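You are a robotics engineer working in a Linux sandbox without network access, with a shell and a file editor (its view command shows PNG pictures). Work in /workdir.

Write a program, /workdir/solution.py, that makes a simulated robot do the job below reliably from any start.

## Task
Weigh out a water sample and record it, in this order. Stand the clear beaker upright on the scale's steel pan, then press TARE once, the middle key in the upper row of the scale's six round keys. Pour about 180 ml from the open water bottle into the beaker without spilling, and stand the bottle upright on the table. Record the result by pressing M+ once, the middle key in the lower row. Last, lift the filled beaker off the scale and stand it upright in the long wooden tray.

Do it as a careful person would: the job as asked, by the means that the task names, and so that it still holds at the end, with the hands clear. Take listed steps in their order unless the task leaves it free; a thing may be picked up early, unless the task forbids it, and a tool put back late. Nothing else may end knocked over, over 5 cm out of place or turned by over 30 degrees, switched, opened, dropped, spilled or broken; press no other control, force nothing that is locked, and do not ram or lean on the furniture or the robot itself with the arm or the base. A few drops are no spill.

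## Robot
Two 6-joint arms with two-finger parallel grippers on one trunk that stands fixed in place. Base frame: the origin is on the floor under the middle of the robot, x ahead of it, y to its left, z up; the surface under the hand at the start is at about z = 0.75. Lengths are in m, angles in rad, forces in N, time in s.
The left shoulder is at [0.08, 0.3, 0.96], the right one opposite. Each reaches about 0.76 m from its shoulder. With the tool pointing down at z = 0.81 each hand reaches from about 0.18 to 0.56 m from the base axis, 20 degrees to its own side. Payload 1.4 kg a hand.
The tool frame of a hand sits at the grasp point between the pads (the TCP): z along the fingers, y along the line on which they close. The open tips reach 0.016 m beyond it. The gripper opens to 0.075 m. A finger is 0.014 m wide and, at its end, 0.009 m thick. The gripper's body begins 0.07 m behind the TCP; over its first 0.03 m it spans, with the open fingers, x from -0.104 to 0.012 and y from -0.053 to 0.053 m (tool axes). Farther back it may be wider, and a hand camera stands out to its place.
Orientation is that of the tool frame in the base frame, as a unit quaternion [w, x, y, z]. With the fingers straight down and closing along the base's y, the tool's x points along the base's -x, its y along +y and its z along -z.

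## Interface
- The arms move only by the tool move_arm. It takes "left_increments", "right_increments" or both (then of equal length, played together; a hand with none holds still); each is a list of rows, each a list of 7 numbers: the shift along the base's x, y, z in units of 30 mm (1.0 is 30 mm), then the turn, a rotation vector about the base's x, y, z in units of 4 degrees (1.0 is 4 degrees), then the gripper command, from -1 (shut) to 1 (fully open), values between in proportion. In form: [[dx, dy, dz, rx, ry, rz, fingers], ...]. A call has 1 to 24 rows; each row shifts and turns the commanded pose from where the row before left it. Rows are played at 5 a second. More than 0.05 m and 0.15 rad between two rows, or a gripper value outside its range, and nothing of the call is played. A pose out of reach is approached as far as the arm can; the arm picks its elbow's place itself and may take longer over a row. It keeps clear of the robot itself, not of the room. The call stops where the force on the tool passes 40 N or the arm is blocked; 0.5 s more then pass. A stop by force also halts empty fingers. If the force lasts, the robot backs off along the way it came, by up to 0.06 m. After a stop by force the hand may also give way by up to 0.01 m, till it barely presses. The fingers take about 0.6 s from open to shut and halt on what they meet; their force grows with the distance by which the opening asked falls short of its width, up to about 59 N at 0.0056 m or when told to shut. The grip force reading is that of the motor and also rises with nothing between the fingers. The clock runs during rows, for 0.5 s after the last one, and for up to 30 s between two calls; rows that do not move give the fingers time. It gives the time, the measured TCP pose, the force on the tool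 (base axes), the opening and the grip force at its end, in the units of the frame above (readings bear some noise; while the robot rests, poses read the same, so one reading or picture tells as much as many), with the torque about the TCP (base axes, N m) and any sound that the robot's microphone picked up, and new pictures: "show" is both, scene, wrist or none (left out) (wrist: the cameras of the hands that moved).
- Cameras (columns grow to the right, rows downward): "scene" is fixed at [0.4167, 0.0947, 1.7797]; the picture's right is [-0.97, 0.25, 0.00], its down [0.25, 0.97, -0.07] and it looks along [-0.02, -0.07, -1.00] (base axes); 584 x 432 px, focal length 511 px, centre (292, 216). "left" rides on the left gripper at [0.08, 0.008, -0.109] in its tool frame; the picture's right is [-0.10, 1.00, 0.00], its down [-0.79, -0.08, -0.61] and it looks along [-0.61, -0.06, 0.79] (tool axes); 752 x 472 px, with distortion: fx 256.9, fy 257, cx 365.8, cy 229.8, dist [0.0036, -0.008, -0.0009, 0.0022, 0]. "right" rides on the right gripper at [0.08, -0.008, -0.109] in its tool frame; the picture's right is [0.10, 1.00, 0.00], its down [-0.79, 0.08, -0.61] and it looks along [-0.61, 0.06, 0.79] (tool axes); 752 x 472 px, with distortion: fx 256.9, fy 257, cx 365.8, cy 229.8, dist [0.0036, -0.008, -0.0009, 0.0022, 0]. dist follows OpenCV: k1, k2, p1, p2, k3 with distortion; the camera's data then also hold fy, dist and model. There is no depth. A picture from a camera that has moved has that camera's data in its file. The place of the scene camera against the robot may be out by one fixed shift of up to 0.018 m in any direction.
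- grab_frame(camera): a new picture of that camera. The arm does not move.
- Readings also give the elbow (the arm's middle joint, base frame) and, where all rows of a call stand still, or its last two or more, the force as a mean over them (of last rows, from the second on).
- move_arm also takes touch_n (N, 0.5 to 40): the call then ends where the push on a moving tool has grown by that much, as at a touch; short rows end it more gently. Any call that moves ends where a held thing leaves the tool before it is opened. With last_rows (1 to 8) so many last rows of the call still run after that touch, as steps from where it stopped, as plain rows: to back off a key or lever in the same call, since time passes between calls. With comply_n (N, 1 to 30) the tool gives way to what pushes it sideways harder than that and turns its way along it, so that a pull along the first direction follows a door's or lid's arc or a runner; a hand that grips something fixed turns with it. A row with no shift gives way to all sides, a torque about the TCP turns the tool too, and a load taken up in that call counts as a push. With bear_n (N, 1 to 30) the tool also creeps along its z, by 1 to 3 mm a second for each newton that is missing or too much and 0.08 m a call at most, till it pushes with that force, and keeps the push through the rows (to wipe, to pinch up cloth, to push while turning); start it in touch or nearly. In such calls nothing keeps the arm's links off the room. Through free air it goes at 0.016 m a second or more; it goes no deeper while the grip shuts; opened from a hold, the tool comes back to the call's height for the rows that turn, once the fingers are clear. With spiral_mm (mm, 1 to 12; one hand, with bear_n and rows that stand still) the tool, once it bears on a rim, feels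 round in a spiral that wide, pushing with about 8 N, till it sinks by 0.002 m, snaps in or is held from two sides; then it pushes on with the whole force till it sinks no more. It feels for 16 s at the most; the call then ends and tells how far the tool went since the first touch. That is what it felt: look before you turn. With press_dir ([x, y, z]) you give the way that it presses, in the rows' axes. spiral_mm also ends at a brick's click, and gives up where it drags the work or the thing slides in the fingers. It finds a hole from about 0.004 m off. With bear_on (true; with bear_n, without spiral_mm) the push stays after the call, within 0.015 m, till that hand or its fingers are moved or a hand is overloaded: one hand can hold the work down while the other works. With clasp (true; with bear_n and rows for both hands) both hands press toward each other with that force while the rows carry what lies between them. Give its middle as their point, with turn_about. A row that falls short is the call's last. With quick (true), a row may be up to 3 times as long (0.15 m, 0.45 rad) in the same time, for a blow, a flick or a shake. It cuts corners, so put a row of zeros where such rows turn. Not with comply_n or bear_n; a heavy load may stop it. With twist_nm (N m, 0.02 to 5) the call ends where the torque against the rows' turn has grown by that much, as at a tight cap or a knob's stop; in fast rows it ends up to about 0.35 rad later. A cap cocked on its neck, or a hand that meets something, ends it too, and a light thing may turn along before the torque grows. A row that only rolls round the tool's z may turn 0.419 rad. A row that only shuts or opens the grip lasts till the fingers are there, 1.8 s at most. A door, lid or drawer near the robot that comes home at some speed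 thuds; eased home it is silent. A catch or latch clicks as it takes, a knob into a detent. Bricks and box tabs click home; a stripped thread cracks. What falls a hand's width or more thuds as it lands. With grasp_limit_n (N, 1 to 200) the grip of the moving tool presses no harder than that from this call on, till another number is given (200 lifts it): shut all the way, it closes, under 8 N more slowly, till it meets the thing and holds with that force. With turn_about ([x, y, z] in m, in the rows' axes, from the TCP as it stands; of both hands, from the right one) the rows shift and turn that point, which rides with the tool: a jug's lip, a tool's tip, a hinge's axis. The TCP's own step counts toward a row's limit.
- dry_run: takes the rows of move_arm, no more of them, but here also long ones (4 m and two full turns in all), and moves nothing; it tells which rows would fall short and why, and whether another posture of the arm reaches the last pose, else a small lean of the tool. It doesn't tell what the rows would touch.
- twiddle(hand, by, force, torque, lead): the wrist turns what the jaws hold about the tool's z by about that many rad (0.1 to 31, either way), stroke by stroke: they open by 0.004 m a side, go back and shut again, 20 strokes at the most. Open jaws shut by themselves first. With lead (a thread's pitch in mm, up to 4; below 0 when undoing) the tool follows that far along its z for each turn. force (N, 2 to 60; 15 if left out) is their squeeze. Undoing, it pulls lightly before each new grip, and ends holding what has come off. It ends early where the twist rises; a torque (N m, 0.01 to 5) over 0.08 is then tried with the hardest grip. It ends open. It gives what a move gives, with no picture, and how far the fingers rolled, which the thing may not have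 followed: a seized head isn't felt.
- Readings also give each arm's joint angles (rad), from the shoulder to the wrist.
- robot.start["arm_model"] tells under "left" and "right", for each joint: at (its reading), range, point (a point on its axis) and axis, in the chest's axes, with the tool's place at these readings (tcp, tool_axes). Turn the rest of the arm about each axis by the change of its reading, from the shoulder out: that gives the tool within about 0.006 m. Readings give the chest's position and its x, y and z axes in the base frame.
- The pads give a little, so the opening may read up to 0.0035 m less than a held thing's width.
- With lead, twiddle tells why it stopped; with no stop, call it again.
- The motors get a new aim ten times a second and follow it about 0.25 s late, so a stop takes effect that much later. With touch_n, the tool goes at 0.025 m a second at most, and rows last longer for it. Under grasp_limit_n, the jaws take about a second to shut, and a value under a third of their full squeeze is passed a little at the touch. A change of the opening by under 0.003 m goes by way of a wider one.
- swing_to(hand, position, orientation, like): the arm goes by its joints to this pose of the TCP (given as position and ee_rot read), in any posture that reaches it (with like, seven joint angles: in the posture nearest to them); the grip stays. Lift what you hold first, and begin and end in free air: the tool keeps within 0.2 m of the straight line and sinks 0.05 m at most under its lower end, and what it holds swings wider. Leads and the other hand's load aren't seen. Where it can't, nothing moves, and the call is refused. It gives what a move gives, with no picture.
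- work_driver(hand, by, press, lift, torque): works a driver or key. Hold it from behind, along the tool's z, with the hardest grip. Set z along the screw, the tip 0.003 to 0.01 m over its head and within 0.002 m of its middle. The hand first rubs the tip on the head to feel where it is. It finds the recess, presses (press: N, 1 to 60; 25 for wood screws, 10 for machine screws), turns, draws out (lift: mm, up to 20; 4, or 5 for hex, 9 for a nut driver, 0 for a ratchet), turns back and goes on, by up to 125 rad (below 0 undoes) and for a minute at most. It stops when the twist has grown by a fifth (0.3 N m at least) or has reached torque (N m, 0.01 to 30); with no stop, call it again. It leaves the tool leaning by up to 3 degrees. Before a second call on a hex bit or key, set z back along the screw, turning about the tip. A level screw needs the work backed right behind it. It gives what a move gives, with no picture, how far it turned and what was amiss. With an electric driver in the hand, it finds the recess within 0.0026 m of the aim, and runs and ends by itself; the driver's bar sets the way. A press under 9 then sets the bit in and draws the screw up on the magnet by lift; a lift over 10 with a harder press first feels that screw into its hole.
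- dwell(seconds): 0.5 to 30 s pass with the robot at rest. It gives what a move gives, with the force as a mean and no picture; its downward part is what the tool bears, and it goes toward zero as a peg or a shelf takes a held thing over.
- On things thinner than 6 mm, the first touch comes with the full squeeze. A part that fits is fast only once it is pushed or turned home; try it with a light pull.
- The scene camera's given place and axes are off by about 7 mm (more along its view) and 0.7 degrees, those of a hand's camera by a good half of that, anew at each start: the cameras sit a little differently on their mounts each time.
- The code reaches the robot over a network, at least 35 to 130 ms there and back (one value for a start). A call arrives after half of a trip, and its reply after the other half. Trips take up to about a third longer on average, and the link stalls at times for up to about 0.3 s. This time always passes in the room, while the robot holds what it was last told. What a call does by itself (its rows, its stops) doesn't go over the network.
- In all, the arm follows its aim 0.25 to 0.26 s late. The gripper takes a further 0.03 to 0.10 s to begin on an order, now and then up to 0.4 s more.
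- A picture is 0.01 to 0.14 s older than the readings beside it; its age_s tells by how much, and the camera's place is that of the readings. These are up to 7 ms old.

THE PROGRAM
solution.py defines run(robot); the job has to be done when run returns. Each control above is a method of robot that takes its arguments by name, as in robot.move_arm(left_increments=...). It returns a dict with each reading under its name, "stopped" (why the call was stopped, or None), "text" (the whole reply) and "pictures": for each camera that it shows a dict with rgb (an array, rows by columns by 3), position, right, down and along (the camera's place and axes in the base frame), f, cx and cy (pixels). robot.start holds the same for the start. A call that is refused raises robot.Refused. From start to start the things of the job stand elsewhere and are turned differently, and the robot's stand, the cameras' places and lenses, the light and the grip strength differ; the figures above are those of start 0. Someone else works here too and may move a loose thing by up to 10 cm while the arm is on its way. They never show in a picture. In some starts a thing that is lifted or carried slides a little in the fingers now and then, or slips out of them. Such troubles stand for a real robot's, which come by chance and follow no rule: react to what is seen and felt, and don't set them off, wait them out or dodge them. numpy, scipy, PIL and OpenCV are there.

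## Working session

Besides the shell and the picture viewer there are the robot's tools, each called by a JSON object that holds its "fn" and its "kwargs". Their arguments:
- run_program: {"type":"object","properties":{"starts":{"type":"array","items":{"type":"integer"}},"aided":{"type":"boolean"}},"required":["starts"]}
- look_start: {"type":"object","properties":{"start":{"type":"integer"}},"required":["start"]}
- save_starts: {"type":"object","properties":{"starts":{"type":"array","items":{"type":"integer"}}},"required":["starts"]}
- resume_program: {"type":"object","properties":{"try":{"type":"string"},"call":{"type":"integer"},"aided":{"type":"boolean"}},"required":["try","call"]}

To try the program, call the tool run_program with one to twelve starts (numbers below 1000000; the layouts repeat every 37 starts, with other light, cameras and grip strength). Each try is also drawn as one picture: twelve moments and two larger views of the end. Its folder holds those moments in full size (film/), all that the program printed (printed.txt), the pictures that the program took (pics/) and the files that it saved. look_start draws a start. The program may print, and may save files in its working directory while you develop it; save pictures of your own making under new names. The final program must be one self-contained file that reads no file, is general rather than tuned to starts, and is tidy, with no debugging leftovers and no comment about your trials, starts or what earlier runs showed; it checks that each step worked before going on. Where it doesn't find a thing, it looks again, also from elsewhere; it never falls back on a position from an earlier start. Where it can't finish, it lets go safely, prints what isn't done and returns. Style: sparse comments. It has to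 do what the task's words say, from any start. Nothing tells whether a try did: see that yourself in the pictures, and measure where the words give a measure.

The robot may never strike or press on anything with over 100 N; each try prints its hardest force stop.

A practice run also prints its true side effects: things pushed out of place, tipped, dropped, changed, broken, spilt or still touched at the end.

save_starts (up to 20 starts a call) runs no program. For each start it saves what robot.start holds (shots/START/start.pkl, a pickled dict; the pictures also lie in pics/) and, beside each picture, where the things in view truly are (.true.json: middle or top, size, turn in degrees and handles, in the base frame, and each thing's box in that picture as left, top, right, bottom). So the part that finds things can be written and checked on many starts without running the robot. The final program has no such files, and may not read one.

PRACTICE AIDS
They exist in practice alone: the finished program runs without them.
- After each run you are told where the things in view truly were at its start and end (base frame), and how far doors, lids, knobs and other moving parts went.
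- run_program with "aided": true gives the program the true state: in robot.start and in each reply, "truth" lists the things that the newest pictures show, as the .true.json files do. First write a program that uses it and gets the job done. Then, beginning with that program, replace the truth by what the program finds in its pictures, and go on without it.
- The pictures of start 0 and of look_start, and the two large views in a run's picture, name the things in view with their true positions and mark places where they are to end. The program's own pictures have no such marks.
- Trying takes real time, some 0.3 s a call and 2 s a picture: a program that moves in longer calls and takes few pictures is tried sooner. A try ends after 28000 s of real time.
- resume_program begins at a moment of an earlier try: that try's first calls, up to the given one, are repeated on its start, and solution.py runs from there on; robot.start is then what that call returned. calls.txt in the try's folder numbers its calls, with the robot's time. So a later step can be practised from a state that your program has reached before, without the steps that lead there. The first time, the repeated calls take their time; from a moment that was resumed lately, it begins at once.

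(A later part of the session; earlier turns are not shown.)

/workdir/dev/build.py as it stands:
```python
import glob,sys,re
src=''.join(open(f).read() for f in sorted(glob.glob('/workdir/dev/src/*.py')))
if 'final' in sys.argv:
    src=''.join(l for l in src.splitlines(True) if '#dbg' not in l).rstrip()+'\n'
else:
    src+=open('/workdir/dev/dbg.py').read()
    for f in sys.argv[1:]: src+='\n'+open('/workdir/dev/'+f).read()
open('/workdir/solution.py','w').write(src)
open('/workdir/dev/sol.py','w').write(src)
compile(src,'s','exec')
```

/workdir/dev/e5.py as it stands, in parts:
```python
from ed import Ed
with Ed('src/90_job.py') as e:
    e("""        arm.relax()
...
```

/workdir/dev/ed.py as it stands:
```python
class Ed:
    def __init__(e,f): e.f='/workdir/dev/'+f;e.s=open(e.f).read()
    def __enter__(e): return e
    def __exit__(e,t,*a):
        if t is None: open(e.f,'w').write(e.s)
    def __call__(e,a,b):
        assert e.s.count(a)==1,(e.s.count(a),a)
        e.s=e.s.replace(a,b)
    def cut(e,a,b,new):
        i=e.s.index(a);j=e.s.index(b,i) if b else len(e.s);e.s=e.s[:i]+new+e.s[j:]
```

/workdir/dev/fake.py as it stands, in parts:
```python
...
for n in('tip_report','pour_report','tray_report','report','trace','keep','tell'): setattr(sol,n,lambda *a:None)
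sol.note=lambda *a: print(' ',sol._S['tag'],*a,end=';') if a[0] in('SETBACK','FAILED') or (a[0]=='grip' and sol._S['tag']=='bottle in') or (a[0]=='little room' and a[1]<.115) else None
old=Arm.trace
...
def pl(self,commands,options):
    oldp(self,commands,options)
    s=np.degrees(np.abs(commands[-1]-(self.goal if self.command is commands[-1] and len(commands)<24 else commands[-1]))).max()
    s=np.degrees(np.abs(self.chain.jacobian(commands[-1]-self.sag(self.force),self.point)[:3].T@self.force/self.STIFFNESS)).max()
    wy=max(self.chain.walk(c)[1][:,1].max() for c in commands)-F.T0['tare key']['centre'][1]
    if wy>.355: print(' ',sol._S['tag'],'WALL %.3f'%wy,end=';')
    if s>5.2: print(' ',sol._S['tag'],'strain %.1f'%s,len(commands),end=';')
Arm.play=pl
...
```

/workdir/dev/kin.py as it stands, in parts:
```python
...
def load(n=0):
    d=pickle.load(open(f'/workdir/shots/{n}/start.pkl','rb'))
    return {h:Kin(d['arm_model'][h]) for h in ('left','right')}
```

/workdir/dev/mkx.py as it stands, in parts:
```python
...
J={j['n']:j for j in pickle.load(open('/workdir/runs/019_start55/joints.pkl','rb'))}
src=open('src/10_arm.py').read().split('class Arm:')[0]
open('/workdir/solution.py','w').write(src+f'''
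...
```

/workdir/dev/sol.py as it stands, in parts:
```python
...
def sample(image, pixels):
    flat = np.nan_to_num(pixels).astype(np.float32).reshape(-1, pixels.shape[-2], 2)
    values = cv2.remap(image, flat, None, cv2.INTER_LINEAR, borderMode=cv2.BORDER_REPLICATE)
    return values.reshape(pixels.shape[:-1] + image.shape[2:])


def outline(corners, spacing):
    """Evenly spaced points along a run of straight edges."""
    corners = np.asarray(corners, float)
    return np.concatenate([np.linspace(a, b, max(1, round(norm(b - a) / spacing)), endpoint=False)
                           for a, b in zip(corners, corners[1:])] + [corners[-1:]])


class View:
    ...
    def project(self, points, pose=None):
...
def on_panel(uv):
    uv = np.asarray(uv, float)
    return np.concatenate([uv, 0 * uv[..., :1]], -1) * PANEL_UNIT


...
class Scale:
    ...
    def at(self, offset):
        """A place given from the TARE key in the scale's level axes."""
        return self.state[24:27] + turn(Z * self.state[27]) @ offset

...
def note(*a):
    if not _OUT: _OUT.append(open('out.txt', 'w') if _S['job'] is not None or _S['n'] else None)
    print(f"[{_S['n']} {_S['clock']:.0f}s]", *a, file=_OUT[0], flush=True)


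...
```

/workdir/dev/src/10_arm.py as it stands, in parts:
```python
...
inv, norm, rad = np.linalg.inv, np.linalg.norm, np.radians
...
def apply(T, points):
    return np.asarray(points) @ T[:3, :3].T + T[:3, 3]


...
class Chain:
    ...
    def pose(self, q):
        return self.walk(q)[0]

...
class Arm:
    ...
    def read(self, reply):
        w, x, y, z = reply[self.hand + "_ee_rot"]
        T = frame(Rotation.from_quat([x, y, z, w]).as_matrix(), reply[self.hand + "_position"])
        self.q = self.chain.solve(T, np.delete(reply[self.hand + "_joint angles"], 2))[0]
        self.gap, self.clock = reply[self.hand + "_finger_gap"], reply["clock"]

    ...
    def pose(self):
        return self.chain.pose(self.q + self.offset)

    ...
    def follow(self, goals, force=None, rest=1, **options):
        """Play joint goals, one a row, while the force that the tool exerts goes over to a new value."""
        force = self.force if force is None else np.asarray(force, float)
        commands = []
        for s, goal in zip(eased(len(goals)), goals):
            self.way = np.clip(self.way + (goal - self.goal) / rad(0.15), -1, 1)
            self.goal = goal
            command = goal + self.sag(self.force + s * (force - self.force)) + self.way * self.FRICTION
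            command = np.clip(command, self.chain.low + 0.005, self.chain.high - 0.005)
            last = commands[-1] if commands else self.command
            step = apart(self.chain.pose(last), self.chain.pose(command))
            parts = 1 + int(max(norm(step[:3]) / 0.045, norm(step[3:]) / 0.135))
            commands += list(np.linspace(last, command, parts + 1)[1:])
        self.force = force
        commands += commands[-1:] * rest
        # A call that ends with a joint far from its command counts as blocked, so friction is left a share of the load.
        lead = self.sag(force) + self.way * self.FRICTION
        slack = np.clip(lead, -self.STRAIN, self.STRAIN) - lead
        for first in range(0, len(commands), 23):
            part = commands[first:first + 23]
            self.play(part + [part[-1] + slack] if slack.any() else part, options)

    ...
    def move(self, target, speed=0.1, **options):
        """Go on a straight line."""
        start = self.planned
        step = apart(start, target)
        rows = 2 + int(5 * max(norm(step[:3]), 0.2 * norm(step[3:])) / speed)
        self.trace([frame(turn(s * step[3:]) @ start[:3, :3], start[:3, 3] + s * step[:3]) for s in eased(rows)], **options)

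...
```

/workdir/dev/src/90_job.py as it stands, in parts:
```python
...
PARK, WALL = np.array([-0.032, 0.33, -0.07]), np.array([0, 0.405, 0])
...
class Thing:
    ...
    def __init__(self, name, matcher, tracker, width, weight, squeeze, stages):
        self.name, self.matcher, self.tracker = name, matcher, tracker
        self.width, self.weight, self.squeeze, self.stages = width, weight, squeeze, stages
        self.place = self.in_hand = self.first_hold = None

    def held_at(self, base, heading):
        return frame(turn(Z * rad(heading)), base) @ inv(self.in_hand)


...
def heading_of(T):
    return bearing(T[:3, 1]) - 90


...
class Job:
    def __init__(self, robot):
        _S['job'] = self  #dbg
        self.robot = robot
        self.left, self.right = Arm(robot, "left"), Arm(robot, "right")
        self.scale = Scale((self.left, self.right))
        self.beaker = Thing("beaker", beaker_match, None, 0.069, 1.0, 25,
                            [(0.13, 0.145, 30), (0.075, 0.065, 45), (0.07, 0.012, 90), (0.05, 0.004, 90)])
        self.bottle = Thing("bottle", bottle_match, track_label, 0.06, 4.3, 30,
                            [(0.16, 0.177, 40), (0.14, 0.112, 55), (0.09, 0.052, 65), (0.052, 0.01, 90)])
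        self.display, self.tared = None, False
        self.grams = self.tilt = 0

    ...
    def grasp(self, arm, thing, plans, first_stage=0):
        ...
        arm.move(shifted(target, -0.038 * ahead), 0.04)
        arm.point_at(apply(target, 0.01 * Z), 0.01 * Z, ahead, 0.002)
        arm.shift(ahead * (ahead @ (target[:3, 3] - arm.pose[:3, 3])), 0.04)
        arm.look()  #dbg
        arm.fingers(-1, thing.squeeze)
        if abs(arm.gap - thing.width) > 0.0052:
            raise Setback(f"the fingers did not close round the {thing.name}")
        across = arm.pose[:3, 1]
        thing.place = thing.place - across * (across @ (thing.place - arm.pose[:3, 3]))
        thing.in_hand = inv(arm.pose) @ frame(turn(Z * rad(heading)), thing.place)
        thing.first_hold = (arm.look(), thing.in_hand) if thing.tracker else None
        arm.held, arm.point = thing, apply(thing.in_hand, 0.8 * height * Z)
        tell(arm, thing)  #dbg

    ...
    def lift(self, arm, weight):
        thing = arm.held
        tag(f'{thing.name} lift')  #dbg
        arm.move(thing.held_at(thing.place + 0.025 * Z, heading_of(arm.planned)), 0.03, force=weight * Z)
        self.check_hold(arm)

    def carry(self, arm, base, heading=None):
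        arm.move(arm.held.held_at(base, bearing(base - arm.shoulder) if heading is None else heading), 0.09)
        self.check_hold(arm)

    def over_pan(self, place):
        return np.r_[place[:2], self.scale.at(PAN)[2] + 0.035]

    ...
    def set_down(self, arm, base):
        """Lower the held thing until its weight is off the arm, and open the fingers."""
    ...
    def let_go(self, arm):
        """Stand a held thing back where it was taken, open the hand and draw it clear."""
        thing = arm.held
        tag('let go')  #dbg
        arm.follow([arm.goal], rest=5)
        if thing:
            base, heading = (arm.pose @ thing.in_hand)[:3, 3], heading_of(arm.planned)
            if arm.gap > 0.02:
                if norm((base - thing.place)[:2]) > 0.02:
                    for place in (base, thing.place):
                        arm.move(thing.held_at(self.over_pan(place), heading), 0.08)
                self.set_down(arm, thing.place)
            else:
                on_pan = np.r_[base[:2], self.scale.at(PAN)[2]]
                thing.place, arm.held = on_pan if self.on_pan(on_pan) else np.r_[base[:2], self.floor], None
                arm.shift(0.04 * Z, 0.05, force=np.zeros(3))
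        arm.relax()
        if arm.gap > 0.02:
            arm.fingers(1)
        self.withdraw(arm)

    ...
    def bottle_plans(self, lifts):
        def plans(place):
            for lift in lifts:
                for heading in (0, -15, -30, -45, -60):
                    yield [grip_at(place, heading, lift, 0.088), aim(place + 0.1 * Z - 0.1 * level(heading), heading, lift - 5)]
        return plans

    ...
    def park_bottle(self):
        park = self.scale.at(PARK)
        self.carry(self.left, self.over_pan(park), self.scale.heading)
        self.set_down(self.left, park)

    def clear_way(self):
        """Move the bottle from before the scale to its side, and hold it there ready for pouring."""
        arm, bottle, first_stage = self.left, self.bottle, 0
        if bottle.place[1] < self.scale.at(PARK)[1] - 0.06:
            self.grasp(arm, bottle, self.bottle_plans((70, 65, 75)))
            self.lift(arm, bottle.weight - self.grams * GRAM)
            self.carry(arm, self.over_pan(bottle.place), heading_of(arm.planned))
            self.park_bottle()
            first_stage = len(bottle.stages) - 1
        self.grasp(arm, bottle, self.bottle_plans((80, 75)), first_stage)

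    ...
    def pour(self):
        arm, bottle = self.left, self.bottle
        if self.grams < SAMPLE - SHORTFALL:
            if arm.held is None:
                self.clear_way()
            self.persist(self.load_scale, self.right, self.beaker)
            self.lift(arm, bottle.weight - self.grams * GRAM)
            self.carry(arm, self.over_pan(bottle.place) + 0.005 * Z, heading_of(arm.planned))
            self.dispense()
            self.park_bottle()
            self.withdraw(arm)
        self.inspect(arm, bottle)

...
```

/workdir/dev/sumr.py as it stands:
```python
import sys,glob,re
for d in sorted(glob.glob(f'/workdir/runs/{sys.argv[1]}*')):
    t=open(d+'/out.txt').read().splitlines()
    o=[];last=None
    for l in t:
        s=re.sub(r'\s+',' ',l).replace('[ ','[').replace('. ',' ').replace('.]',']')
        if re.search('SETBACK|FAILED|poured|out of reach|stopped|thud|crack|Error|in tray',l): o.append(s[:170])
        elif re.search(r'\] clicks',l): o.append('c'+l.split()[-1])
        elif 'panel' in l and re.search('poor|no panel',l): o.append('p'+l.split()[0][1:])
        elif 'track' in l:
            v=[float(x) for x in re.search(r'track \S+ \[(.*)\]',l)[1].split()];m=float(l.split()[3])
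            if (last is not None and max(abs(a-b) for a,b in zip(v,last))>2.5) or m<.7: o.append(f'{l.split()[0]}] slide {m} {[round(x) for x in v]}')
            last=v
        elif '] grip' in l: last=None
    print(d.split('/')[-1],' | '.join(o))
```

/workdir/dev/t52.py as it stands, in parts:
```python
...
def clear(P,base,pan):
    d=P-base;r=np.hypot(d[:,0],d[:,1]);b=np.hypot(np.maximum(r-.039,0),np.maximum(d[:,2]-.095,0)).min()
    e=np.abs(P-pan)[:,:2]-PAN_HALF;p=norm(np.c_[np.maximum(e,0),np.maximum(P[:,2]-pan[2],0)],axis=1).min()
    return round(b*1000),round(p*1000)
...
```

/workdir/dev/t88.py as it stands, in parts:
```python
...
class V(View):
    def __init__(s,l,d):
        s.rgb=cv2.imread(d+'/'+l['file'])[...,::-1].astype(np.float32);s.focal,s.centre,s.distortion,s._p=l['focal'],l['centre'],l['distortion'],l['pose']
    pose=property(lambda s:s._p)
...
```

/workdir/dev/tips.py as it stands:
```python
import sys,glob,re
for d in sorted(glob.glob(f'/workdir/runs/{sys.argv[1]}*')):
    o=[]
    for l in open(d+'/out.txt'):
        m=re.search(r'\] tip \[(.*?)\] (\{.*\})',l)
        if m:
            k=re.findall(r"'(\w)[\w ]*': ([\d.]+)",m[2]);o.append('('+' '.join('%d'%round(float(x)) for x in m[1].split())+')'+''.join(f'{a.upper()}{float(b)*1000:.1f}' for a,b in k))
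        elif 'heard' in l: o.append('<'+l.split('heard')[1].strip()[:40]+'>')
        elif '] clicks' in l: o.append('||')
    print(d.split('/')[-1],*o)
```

View /workdir/pics/a.png

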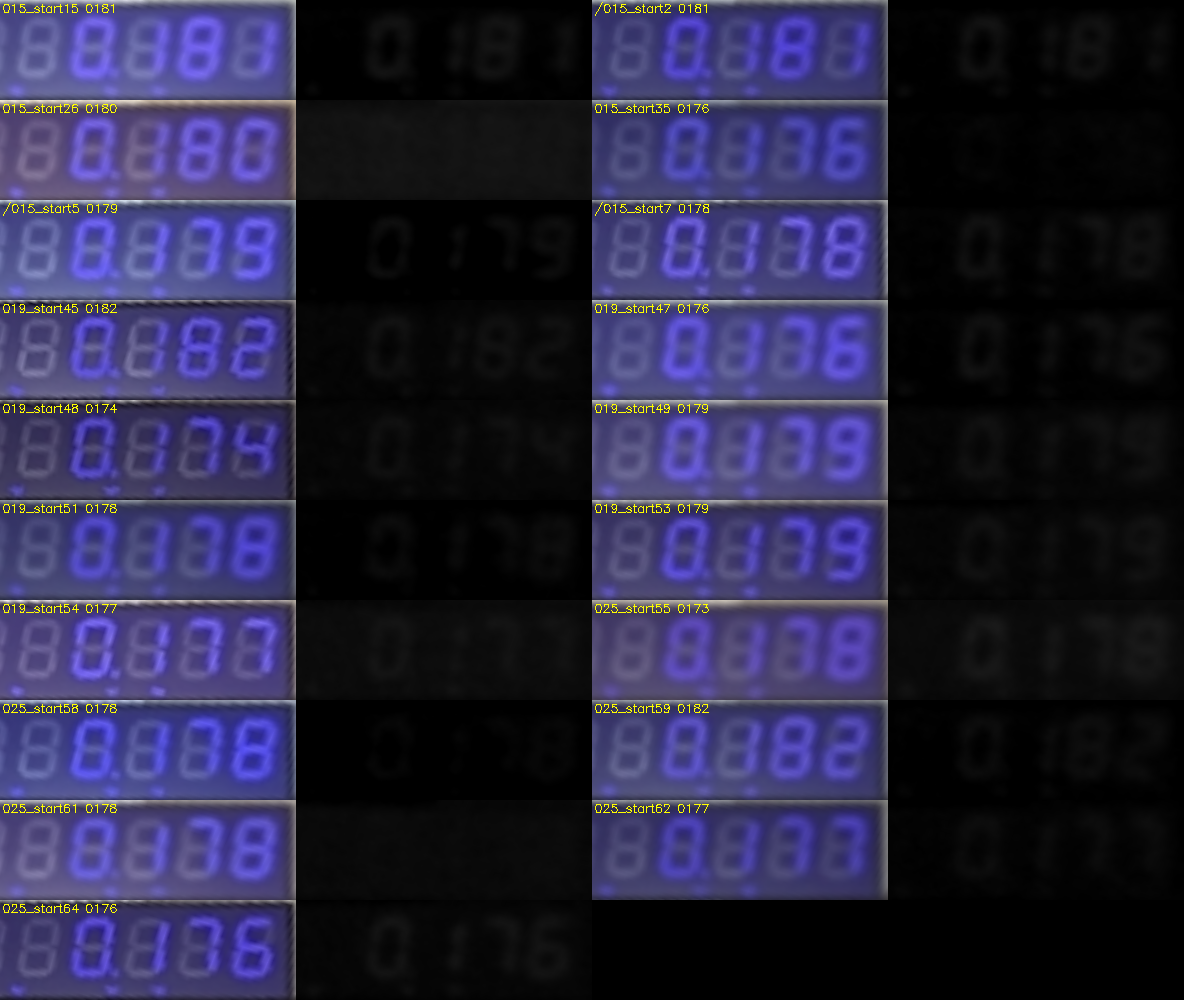

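```bash
cd /workdir/dev; sed -i 's/\[...,::-1\].astype(np.float32);s.focal/.astype(np.float32);s.focal/' t88.py; python t88.py; cp src/40_display.py 40_display_old.txt; cat > src/40_display.py <<'E'
# The display, in the panel's mm: the middle of the first of its last four digits, their pitch and a digit's strokes.
FIRST_DIGIT, DIGIT_PITCH, DIGIT_SLANT, CELL = np.array([-86.7, 10]), 13.37, 0.11, 26
STROKES = {"a": [(-2.6, 6.5), (2.6, 6.5)], "b": [(3.8, 5.4), (3.8, 1.1)], "c": [(3.8, -1.1), (3.8, -5.4)],
           "d": [(-2.6, -6.5), (2.6, -6.5)], "e": [(-3.8, -5.4), (-3.8, -1.1)], "f": [(-3.8, 1.1), (-3.8, 5.4)],
           "g": [(-2.6, 0), (2.6, 0)]}
GLYPHS = {"0": "abcdef", "1": "bc", "2": "abdeg", "3": "abcdg", "4": "bcfg", "5": "acdfg", "6": "acdefg",
          "7": "abc", "8": "abcdefg", "9": "abcdfg", "-": "g"}


def display_grid(cells, margin):
    """Upright picture coordinates over a row of digits, from the middle of the first one."""
    u, v = np.arange(-margin, cells * CELL + margin) - (CELL - 1) / 2, np.arange(-18 - margin, 19 + margin)
    return np.dstack(np.meshgrid(u, v)) * DIGIT_PITCH / CELL


def draw_glyph(strokes, sigma):
    grid = display_grid(1, 8)
    points = np.concatenate([outline(STROKES[name], 0.2) for name in strokes])
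    lit = np.clip((1.1 - norm(grid[:, :, None] - points, axis=-1).min(-1)) * 2, 0, 1).astype(np.float32)
    return cv2.GaussianBlur(lit, (0, 0), sigma, sigmaY=1.2 * sigma)[8:-8, 8:-8]


GLYPH_SETS = [[draw_glyph(strokes, sigma) for strokes in GLYPHS.values()] for sigma in (1.5, 2.1, 2.7, 3.3)]


def read_display(view, panel):
    """The grams that the display shows, or None where it cannot be read."""
    grid = display_grid(5, 4) + [-DIGIT_PITCH, 0]
    grid = grid + grid[..., 1:] * [DIGIT_SLANT, 0] + FIRST_DIGIT
    seen = sample(view.rgb[..., 0] - view.rgb[..., 1], view.project(apply(panel, on_panel(grid))))
    maps = np.array([[cv2.matchTemplate(seen, glyph, cv2.TM_CCOEFF_NORMED) for glyph in glyphs] for glyphs in GLYPH_SETS])
    maps = np.array([maps[..., cell * CELL:cell * CELL + 9] for cell in range(5)])
    total = maps[1:].max(2).sum(0)
    sharpness, row, column = np.unravel_index(total.argmax(), total.shape)
    scores = maps[:, sharpness, :, row, column]
    return scores, (sharpness, row, column), seen[row:row + 37, column:column + 5 * CELL]


E
python build.py; cat > t90.py <<'E'
from t88 import *
import time,collections
D=pickle.load(open('disp.pkl','rb'))
R=collections.defaultdict(list);t=0
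for d,l,T,old in D:
    v=V(l,d);t0=time.time();sc,w,seen=read_display(v,T);t+=time.time()-t0
    txt=''.join(list(GLYPHS)[i] for i in sc[1:].argmax(1));r=np.sort(sc[1:],1)
    sd=seen.reshape(37,5,CELL).std((0,2))
    R[d].append((txt,old,r[:,-1].min(),((1-r[:,-2])/(1-r[:,-1])).min(),w,sd[0]/sd[1],list(GLYPHS)[sc[0].argmax()],sc[0].max(),sd[1]))
for d,r in R.items():
    print(d[-11:],len(r),'minfit %.2f minratio %.2f'%(min(x[2] for x in r),min(x[3] for x in r)),np.mean([x[4] for x in r],0).round(1),'blank %.2f %.2f'%(max(x[5] for x in r),max(x[7] for x in r)),'sd %.0f'%min(x[8] for x in r),[(x[1],x[0],round(float(x[3]),2)) for x in r if x[0]!=x[1] or x[3]<1.3])
print(t/len(D))
E
python t90.py; grep -h "display '-" ../runs/*/out.txt | head -3
```

```text
570 19
015_start15 30 minfit 0.89 minratio 2.64 [2.8 5.4 2.4] blank 0.25 0.47 sd 18 []
/015_start2 32 minfit 0.92 minratio 2.66 [2.6 4.  1.7] blank 0.19 0.31 sd 18 []
015_start26 31 minfit 0.91 minratio 2.52 [2.6 2.5 4.3] blank 0.23 0.31 sd 19 []
015_start35 28 minfit 0.88 minratio 2.51 [3.  3.1 4.3] blank 0.26 0.35 sd 14 []
/015_start5 31 minfit 0.89 minratio 2.62 [2.2 4.7 2.8] blank 0.20 0.34 sd 20 []
/015_start7 29 minfit 0.84 minratio 1.35 [2.5 3.2 4. ] blank 0.22 0.28 sd 18 []
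019_start45 29 minfit 0.92 minratio 3.23 [2.  5.1 3. ] blank 0.14 0.34 sd 23 []
019_start47 30 minfit 0.91 minratio 2.79 [3.  4.6 3. ] blank 0.24 0.35 sd 17 []
019_start48 29 minfit 0.92 minratio 3.44 [2.  4.6 2.4] blank 0.14 0.31 sd 24 []
019_start49 31 minfit 0.89 minratio 2.66 [3.  3.2 3.8] blank 0.30 0.32 sd 17 []
019_start51 28 minfit 0.90 minratio 2.84 [2.9 4.7 3. ] blank 0.21 0.30 sd 21 []
019_start53 29 minfit 0.91 minratio 2.83 [2.7 3.  4.3] blank 0.22 0.27 sd 21 []
019_start54 30 minfit 0.90 minratio 2.47 [2.3 2.9 4.3] blank 0.19 0.28 sd 20 []
025_start55 40 minfit 0.88 minratio 2.10 [3.  3.7 4.8] blank 0.30 0.28 sd 16 [('0172', '0178', 2.1), ('0172', '0178', 2.31), ('0172', '0178', 2.85), ('0172', '0178', 2.97), ('0172', '0178', 3.22), ('0172', '0178', 3.03), ('0179', '0178', 2.9), ('0173', '0178', 2.76)]
025_start58 29 minfit 0.93 minratio 2.95 [2.  3.2 3.9] blank 0.17 0.39 sd 22 []
025_start59 29 minfit 0.90 minratio 2.42 [2.7 4.7 1.6] blank 0.22 0.35 sd 17 []
025_start61 28 minfit 0.90 minratio 2.49 [2.6 1.8 4.5] blank 0.23 0.30 sd 18 []
025_start62 29 minfit 0.88 minratio 2.54 [3.  2.6 3.7] blank 0.23 0.31 sd 17 []
025_start64 28 minfit 0.92 minratio 3.00 [2.  4.3 2.4] blank 0.15 0.24 sd 25 []
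0.009703884208411501
```

```bash
cd /workdir/dev; python - <<'E'
from ed import Ed
with Ed('src/40_display.py') as e:
    e('grid = display_grid(5, 4)','grid = display_grid(5, 5)')
    e('cell * CELL + 9]','cell * CELL + 11]')
    e.cut('    scores = maps[:, sharp',None,'''    scores = maps[:, sharpness, :, row, column]
    digits, sign = scores[1:, :10], -1 if scores[0, 10] > 0.6 else 1
    misfit, next_misfit = np.sort(1 - digits).T[:2]
    note('display', repr("".join(map(str, digits.argmax(1)))), sign, misfit.max().round(2), (next_misfit / misfit).min().round(2), scores[0, 10].round(2))  #dbg
    if misfit.max() > 0.3 or np.any(next_misfit < 1.2 * misfit):
        return None
    return sign * int(digits.argmax(1) @ [1000, 100, 10, 1])


''')
with Ed('src/10_arm.py') as e:
    e('''        slack = np.clip(lead, -self.STRAIN, self.STRAIN) - lead
''','''        slack = (np.clip(lead, -self.STRAIN, self.STRAIN) - lead) * (lead * self.way > 0)
''')
with Ed('src/90_job.py') as e:
    e('self.bottle_plans((80, 75))','self.bottle_plans((70, 75))')
    e('self.place = self.in_hand = self.first_hold = None','self.place = self.heading = self.in_hand = self.first_hold = None')
    e('''        thing.place = thing.place - across * (across @ (thing.place - arm.pose[:3, 3]))
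''','''        thing.place, thing.heading = thing.place - across * (across @ (thing.place - arm.pose[:3, 3])), heading
''')
    e('''        """Stand a held thing back where it was taken, open the hand and draw it clear."""''','''        """Stand a held thing back in its place, open the hand and draw it clear."""''')
    e('''            base, heading = (arm.pose @ thing.in_hand)[:3, 3], heading_of(arm.planned)
''','''            base = (arm.pose @ thing.in_hand)[:3, 3]
''')
    e('''                    for place in (base, thing.place):
                        arm.move(thing.held_at(self.over_pan(place), heading), 0.08)
''','''                    arm.move(thing.held_at(self.over_pan(base), heading_of(arm.planned)), 0.08)
                    arm.move(thing.held_at(self.over_pan(thing.place), thing.heading), 0.08)
''')
    e('''        park = self.scale.at(PARK)
        self.carry(self.left, self.over_pan(park), self.scale.heading)
        self.set_down(self.left, park)
''','''        bottle = self.bottle
        bottle.place, bottle.heading = self.scale.at(PARK), self.scale.heading
        self.carry(self.left, self.over_pan(bottle.place), bottle.heading)
        self.set_down(self.left, bottle.place)
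''')
    e('''self.carry(arm, self.over_pan(bottle.place), heading_of(arm.planned))''','''self.carry(arm, self.over_pan(bottle.place), bottle.heading)''')
    e('''self.carry(arm, self.over_pan(bottle.place) + 0.005 * Z, heading_of(arm.planned))''','''self.carry(arm, self.over_pan(bottle.place) + 0.005 * Z, bottle.heading)''')
    e('''thing.place + 0.025 * Z, heading_of(arm.planned))''','''thing.place + 0.025 * Z, thing.heading)''')
with Ed('fake.py') as e:
    e("a[1]<.115","a[1]<.04");e("if s>5.2:","if s>5.15:")
E
python build.py; cat > t90.py <<'E'
from t88 import *
D=pickle.load(open('disp.pkl','rb'));N=[]
sol.note=lambda *a:N.append(a)
print([(d[-7:],old,g) for d,l,T,old in D if (g:=read_display(V(l,d),T))!=int(old)])
print(max(n[3] for n in N),min(n[4] for n in N),max(n[5] for n in N))
E
python t90.py; python fake.py 0,2,3,9,15,26,36,21 2>&1 | grep -v "^$" | cut -c1-250;  f=../runs/025_start61/out.txt; n=$(grep -n "SETBACK" $f | head -1 | cut -d: -f1); sed -n "$((n-7)),$((n+16))p" $f | cut -c1-200
```

```text
[('start55', '0172', 178), ('start55', '0172', 178), ('start55', '0172', 178), ('start55', '0172', 178), ('start55', '0172', 178), ('start55', '0172', 178), ('start55', '0179', 178), ('start55', '0173', 178)]
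0.12 2.1 0.07
start 0   bottle in grip -60 65 0.088;  bottle in grip 0 70 0.088;Done: 176 g of water weighed out and recorded.
start 2   bottle in grip 0 70 0.088;  bottle in grip 0 70 0.088;Done: 176 g of water weighed out and recorded.
start 3   bottle in grip -60 65 0.088;  bottle in grip 0 70 0.088;Done: 176 g of water weighed out and recorded.
start 9   bottle in grip -60 65 0.088;  bottle in grip 0 70 0.088;Done: 176 g of water weighed out and recorded.
start 15   bottle in grip -60 65 0.088;  bottle in grip 0 70 0.088;Done: 176 g of water weighed out and recorded.
start 26   bottle in grip -60 65 0.088;  bottle in grip 0 70 0.088;Done: 176 g of water weighed out and recorded.
start 36   bottle in grip 0 70 0.088;  bottle in grip 0 70 0.088;Done: 176 g of water weighed out and recorded.
start 21   bottle in grip -30 70 0.088;  bottle in grip 0 70 0.088;Done: 176 g of water weighed out and recorded.
135 102
[62 127s] grip 27 55 0.075
[63 129s]    r 5 at [499 -84 826] err [ 0.1 -0.2 -0.3] [ 0.1 -0.1 -0.1] gap 0.0749 F [-3.7, -1.2, 1.1]
[64 131s]    r 7 at [533 -67 827] err [ 0.1 -0.7  0.5] [ 0.1 -0.1 -0.1] gap 0.0749 F [-3.6, -2.4, 1.7]
[66 133s]    r 5 at [533 -67 827] err [ 0.1 -0.5  0.6] [ 0.3 -0.1  0.1] gap 0.0713 F [-3.5, -1.6, 1.7]
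[67 133s] HELD beaker [533. -65. 751.] tilt 0 slide in tool [-2.1  1.6  3.8] fresh
[67 133s] == beaker lift
[68 136s]    r 7 at [538 -63 862] err [4.9 3.7 9.9] [ 0.9 -1.8  0.4] gap 0.0374 F [-0.4, -0.9, -2.6] stopped in row 7 (right hand): the held thing left the tool; the commanded pose is now the measured
[69 136s] SETBACK the right arm did not get there (stopped in row 7 (right hand): the held thing left the tool; the commanded pose is now the measured one)
[69 136s] == let go
[70 138s]    r 6 at [539 -62 864] err [1.3 1.1 2. ] [ 0.4 -0.4 -0. ] gap 0.0002 F [-0.4, -0.2, -1.4]
[71 140s]    r 7 at [537 -63 899] err [-0.5  0.2 -3. ] [0.  0.  0.2] gap 0.0002 F [0.6, -0.8, -2.1]
[72 141s]    r 4 at [538 -62 899] err [0.8 0.9 0.9] [ 0.1 -0.2 -0.1] gap 0.0002 F [2.0, 1.0, -0.4]
[72 141s] == withdraw
[73 144s]    r 8 at [499 -83 923] err [ 1.6  0.2 -0.5] [ 0.2 -0.2 -0.2] gap 0.0002 F [4.2, 1.9, -0.5]
[74 145s]    r 6 at [ 467 -101 1016] err [ 0.6 -1.   1. ] [ 0.   0.  -0.1] gap 0.0002 F [-0.8, 0.4, -2.9]
[74 145s] == beaker stage 0
[75 147s]    r 5 at [ 423 -119  969] err [-0.1  0.9 -0.3] [-0.1 -0.2  0.2] gap 0.075 F [-3.7, -2.0, -2.3]
[76 147s] FOUND beaker wide [524. -69. 750.] match 0.77 error [-3.6  2.5  0.4]
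[76 147s] == beaker stage 1
[77 150s]    r 5 at [ 455 -102  890] err [-1.6  0.1 -0.1] [-0.2  0.2 -0.3] gap 0.075 F [-0.1, 0.6, 2.3]
[78 150s] FOUND beaker wide [526. -70. 748.] match 0.67 error [-1.6  1.5 -1.6]
[78 150s] == beaker stage 2
[79 153s]    r 6 at [ 462 -100  835] err [-0.4  0.7 -0. ] [-0.3  0.2 -0.4] gap 0.075 F [0.4, 0.1, 1.8]
[80 153s] FOUND beaker near [522. -74. 751.] match 0.62 error [-5.6 -2.5  0.9]
```

```bash
cd /workdir/dev; for d in ../runs/019_* ../runs/025_*; do echo -n "${d: -7} "; grep -A1 -B2 "== beaker lift" $d/out.txt | grep -o "gap [0-9.]*\|in tool \[[^]]*\]" | tr '\n' ' '; echo; done; python sumr.py 025 | cut -c1-260; python tips.py 025 | cut -c1-220 | head -30
```

```text
start45 gap 0.068 in tool [-3.   0.2 -2. ] gap 0.068 gap 0.0681 in tool [-0.5  2.2  0. ] gap 0.0681 
start47 gap 0.0699 in tool [ 2.  -1.9 -3.3] gap 0.0699 gap 0.0703 in tool [ 1.4 -2.5 -0.4] gap 0.0703 
start48 gap 0.0695 in tool [-2.   3.8  5.1] gap 0.0695 gap 0.0698 in tool [-1.9  0.1  3.2] gap 0.0698 
start49 gap 0.0697 in tool [ 0.1  6.1 -2.1] gap 0.0697 gap 0.0696 in tool [2.4 0.4 1.6] gap 0.0696 
start51 gap 0.0731 in tool [-4.  -1.2  6. ] gap 0.0731 gap 0.0724 in tool [-3.3 -1.3  5.4] gap 0.0724 
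start53 gap 0.0729 in tool [-2.3  2.1 -0.3] gap 0.0729 gap 0.0733 in tool [-0.4  2.8  2.4] gap 0.0733 
start54 gap 0.068 in tool [-0.3  3.8 -3.2] gap 0.068 gap 0.0682 in tool [ 0.2 -1.7 -2.4] gap 0.0682 
start55 
start55 gap 0.0704 in tool [-4.6  3.2  5.8] gap 0.0704 
start58 gap 0.0692 in tool [-5.4  5.7  5.5] gap 0.0692 gap 0.0685 in tool [-2.4 -2.4  2.4] gap 0.0685 
start59 gap 0.0703 in tool [-2.2  1.2  5.5] gap 0.0703 gap 0.0702 in tool [-1.6 -1.6  0.4] gap 0.0702 
start61 gap 0.0713 in tool [-2.1  1.6  3.8] gap 0.0374 gap 0.0732 in tool [-4.4  1.   1.7] gap 0.0732 gap 0.0735 in tool [-0.8 -0.3  3.3] gap 0.0735 
start62 gap 0.0682 in tool [-3.8  4.3  0.9] gap 0.0682 gap 0.0685 in tool [-0.2  0.1  0. ] gap 0.0685 
start64 gap 0.0696 in tool [ 0.4  0.4 -4.7] gap 0.0696 gap 0.0694 in tool [0.2 0.5 0.5] gap 0.0694 
025_start55 p22 | c1 | [132 211s] l 10 at [597 384 954] err [-10.3 -0.3 -30.7] [-0.9 5.8 0.4] gap 0.0609 F [0.1, -0.4, -1.6] stops so far: 1 stopped in row 10 (left hand): the arm was blocked;  | [133 212s] SETBACK the left arm did not get there (stopped in ro
025_start58 p22 | c1 | [178 236s] poured 178 | c1 | [253 352s] in tray [-8.73 4.45 0.5 ]
025_start59 p22 | c1 | [179 248s] poured 182 | c1 | [255 367s] in tray [-7.04 3.63 -1 ]
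025_start61 p14 | p18 | p22 | [68 136s] r 7 at [538 -63 862] err [4.9 3.7 9.9] [0.9 -1.8 0.4] gap 0.0374 F [-0.4, -0.9, -2.6] stopped in row 7 (right hand): the held thing left the tool; the commanded | [69 136s] SETBACK the right arm did not get there (stoppe
025_start62 p20 | p22 | c1 | [179 239s] poured 177 | c1 | [256 358s] in tray [-9.37 3.92 -0.5 ]
025_start64 p22 | c1 | [178 242s] poured 176 | c1 | [255 363s] in tray [-20.66 3.14 -1 ]
025_start55 (4 4 28) (2 0 17) (2 0 12) (5 2 10) (0 -3 21) (0 0 23) (-2 -2 11) (-1 -1 6) <: click> (-2 -3 2)T1.1 ||
025_start58 (1 4 30) (3 2 17) (2 0 10) (1 0 4) <: click> (0 0 0)T1.0 || (1 3 32) (1 0 15) (2 -2 6) <: click> (-1 -3 0)M0.9 ||
025_start59 (4 3 28) (2 1 15) (2 1 12) (3 0 4) <: click> (3 1 2)T1.1 || (0 1 31) (1 0 17) (2 0 11) (1 -1 5) <: click> (2 1 1)M0.9 ||
025_start61 (3 1 29) (1 0 16) (2 0 11) (0 -1 4) <: click> (0 1 0)T1.0 || (1 2 31) (2 1 16) (2 0 13) (1 -2 3) <: click> (1 -3 0)M0.8 ||
025_start62 (1 3 28) (2 1 16) (2 0 12) (2 1 5) <: click> (2 0 2)T1.1 || (0 2 29) (2 0 17) (2 1 11) (1 -1 5) <: click> (2 0 1)M0.8 ||
025_start64 (-2 0 30) (1 0 18) (2 0 12) (2 -1 5) <: click> (4 -2 3)T0.7 || (-1 0 32) (0 2 15) (1 0 12) (3 0 6) <: click> (4 -1 3)M1.1 ||
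```

```bash
cd /workdir/dev; cat > t91.py <<'E'
import pickle,glob,re,numpy as np
R=[]
for d in sorted(glob.glob('../runs/01[59]_*')+glob.glob('../runs/025_*')):
    L=pickle.load(open(d+'/log.pkl','rb'));t=open(d+'/out.txt').read()
    for m in re.finditer(r"== beaker in\n\[(\d+) \d+s\] grip (\S+) (\S+) (\S+)\n(?:.*\n)*?.*gap (0.0[67]\d*) F.*\n\[(\d+).*HELD beaker.*in tool (\[.*\])",t):
        l=[l for l in L if l['n']>=int(m.group(6))][0];b=l['truth']['lab beaker']
        R.append(((b['yaw']-int(m.group(2)))%180,round((b['yaw']-int(m.group(2)))%360),float(m.group(5)),m.group(3),m.group(4),m.group(7),d[-7:]))
for r in sorted(R): print(*r[1:])
print(b)
E
python t91.py
```

```text
4 0.0701 71 0.082 [-3.   4.1 11.2] start15
8 0.0703 71 0.082 [-0.3  1.6  0. ] start15
20 0.0696 55 0.075 [2.4 0.4 1.6] start49
21 0.0697 55 0.075 [ 0.1  6.1 -2.1] start49
29 0.0699 65 0.075 [ 2.  -1.9 -3.3] start47
29 0.0703 65 0.075 [ 1.4 -2.5 -0.4] start47
51 0.0695 65 0.075 [-2.   3.8  5.1] start48
51 0.0698 65 0.075 [-1.9  0.1  3.2] start48
55 0.0695 65 0.075 [-1.3 -2.7  2.6] _start2
56 0.0701 65 0.075 [-0.3 -2.4  1.9] _start2
244 0.0699 60 0.075 [0.4 1.7 2. ] _start7
66 0.0702 65 0.075 [-1.6 -1.6  0.4] start59
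66 0.0703 65 0.075 [-2.2  1.2  5.5] start59
246 0.07 60 0.075 [-2.   7.4  1.4] _start7
251 0.0704 60 0.075 [-4.6  3.2  5.8] start55
72 0.0709 55 0.075 [-3.7  1.   1.7] start26
73 0.0713 55 0.075 [-0.3 -0.3 -1.2] start26
76 0.0713 55 0.075 [-2.1  1.6  3.8] start61
261 0.0724 65 0.075 [-3.3 -1.3  5.4] start51
84 0.0735 55 0.075 [-0.8 -0.3  3.3] start61
88 0.0732 55 0.075 [-4.4  1.   1.7] start61
272 0.0731 65 0.075 [-4.  -1.2  6. ] start51
273 0.0733 55 0.075 [-0.4  2.8  2.4] start53
274 0.0729 55 0.075 [-2.3  2.1 -0.3] start53
138 0.0685 60 0.075 [-2.4 -2.4  2.4] start58
318 0.0688 65 0.075 [-0.8  0.8  2.4] _start5
319 0.0689 65 0.075 [-1.6 -0.1 -0.2] _start5
140 0.0692 65 0.075 [-5.4  5.7  5.5] start58
321 0.0694 65 0.075 [0.2 0.5 0.5] start64
321 0.0696 65 0.075 [ 0.4  0.4 -4.7] start64
344 0.068 60 0.075 [-3.   0.2 -2. ] start45
344 0.0681 60 0.075 [-0.5  2.2  0. ] start45
346 0.0682 55 0.075 [ 0.2 -1.7 -2.4] start54
347 0.068 55 0.075 [-0.3  3.8 -3.2] start54
348 0.0685 55 0.075 [-0.2  0.1  0. ] start62
349 0.0682 55 0.075 [-3.8  4.3  0.9] start62
174 0.0697 78 0.082 [-1.2  6.6  5.2] start35
174 0.0698 55 0.075 [-1.  -0.8  4.1] start35
{'name': 'lab beaker', 'centre': [0.581, 0.13, 0.904], 'size': [0.075, 0.071, 0.095], 'yaw': 1.0, 'tilt': 0, 'foot_top_z': [0.857, 0.952]}
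```

```bash
cd /workdir/dev; sed -i 's/beaker_match, None, 0.069, 1.0/beaker_match, None, 0.0694, 1.0/' src/90_job.py; python build.py; cp -r src src_v16
```

```text
(no output)
```

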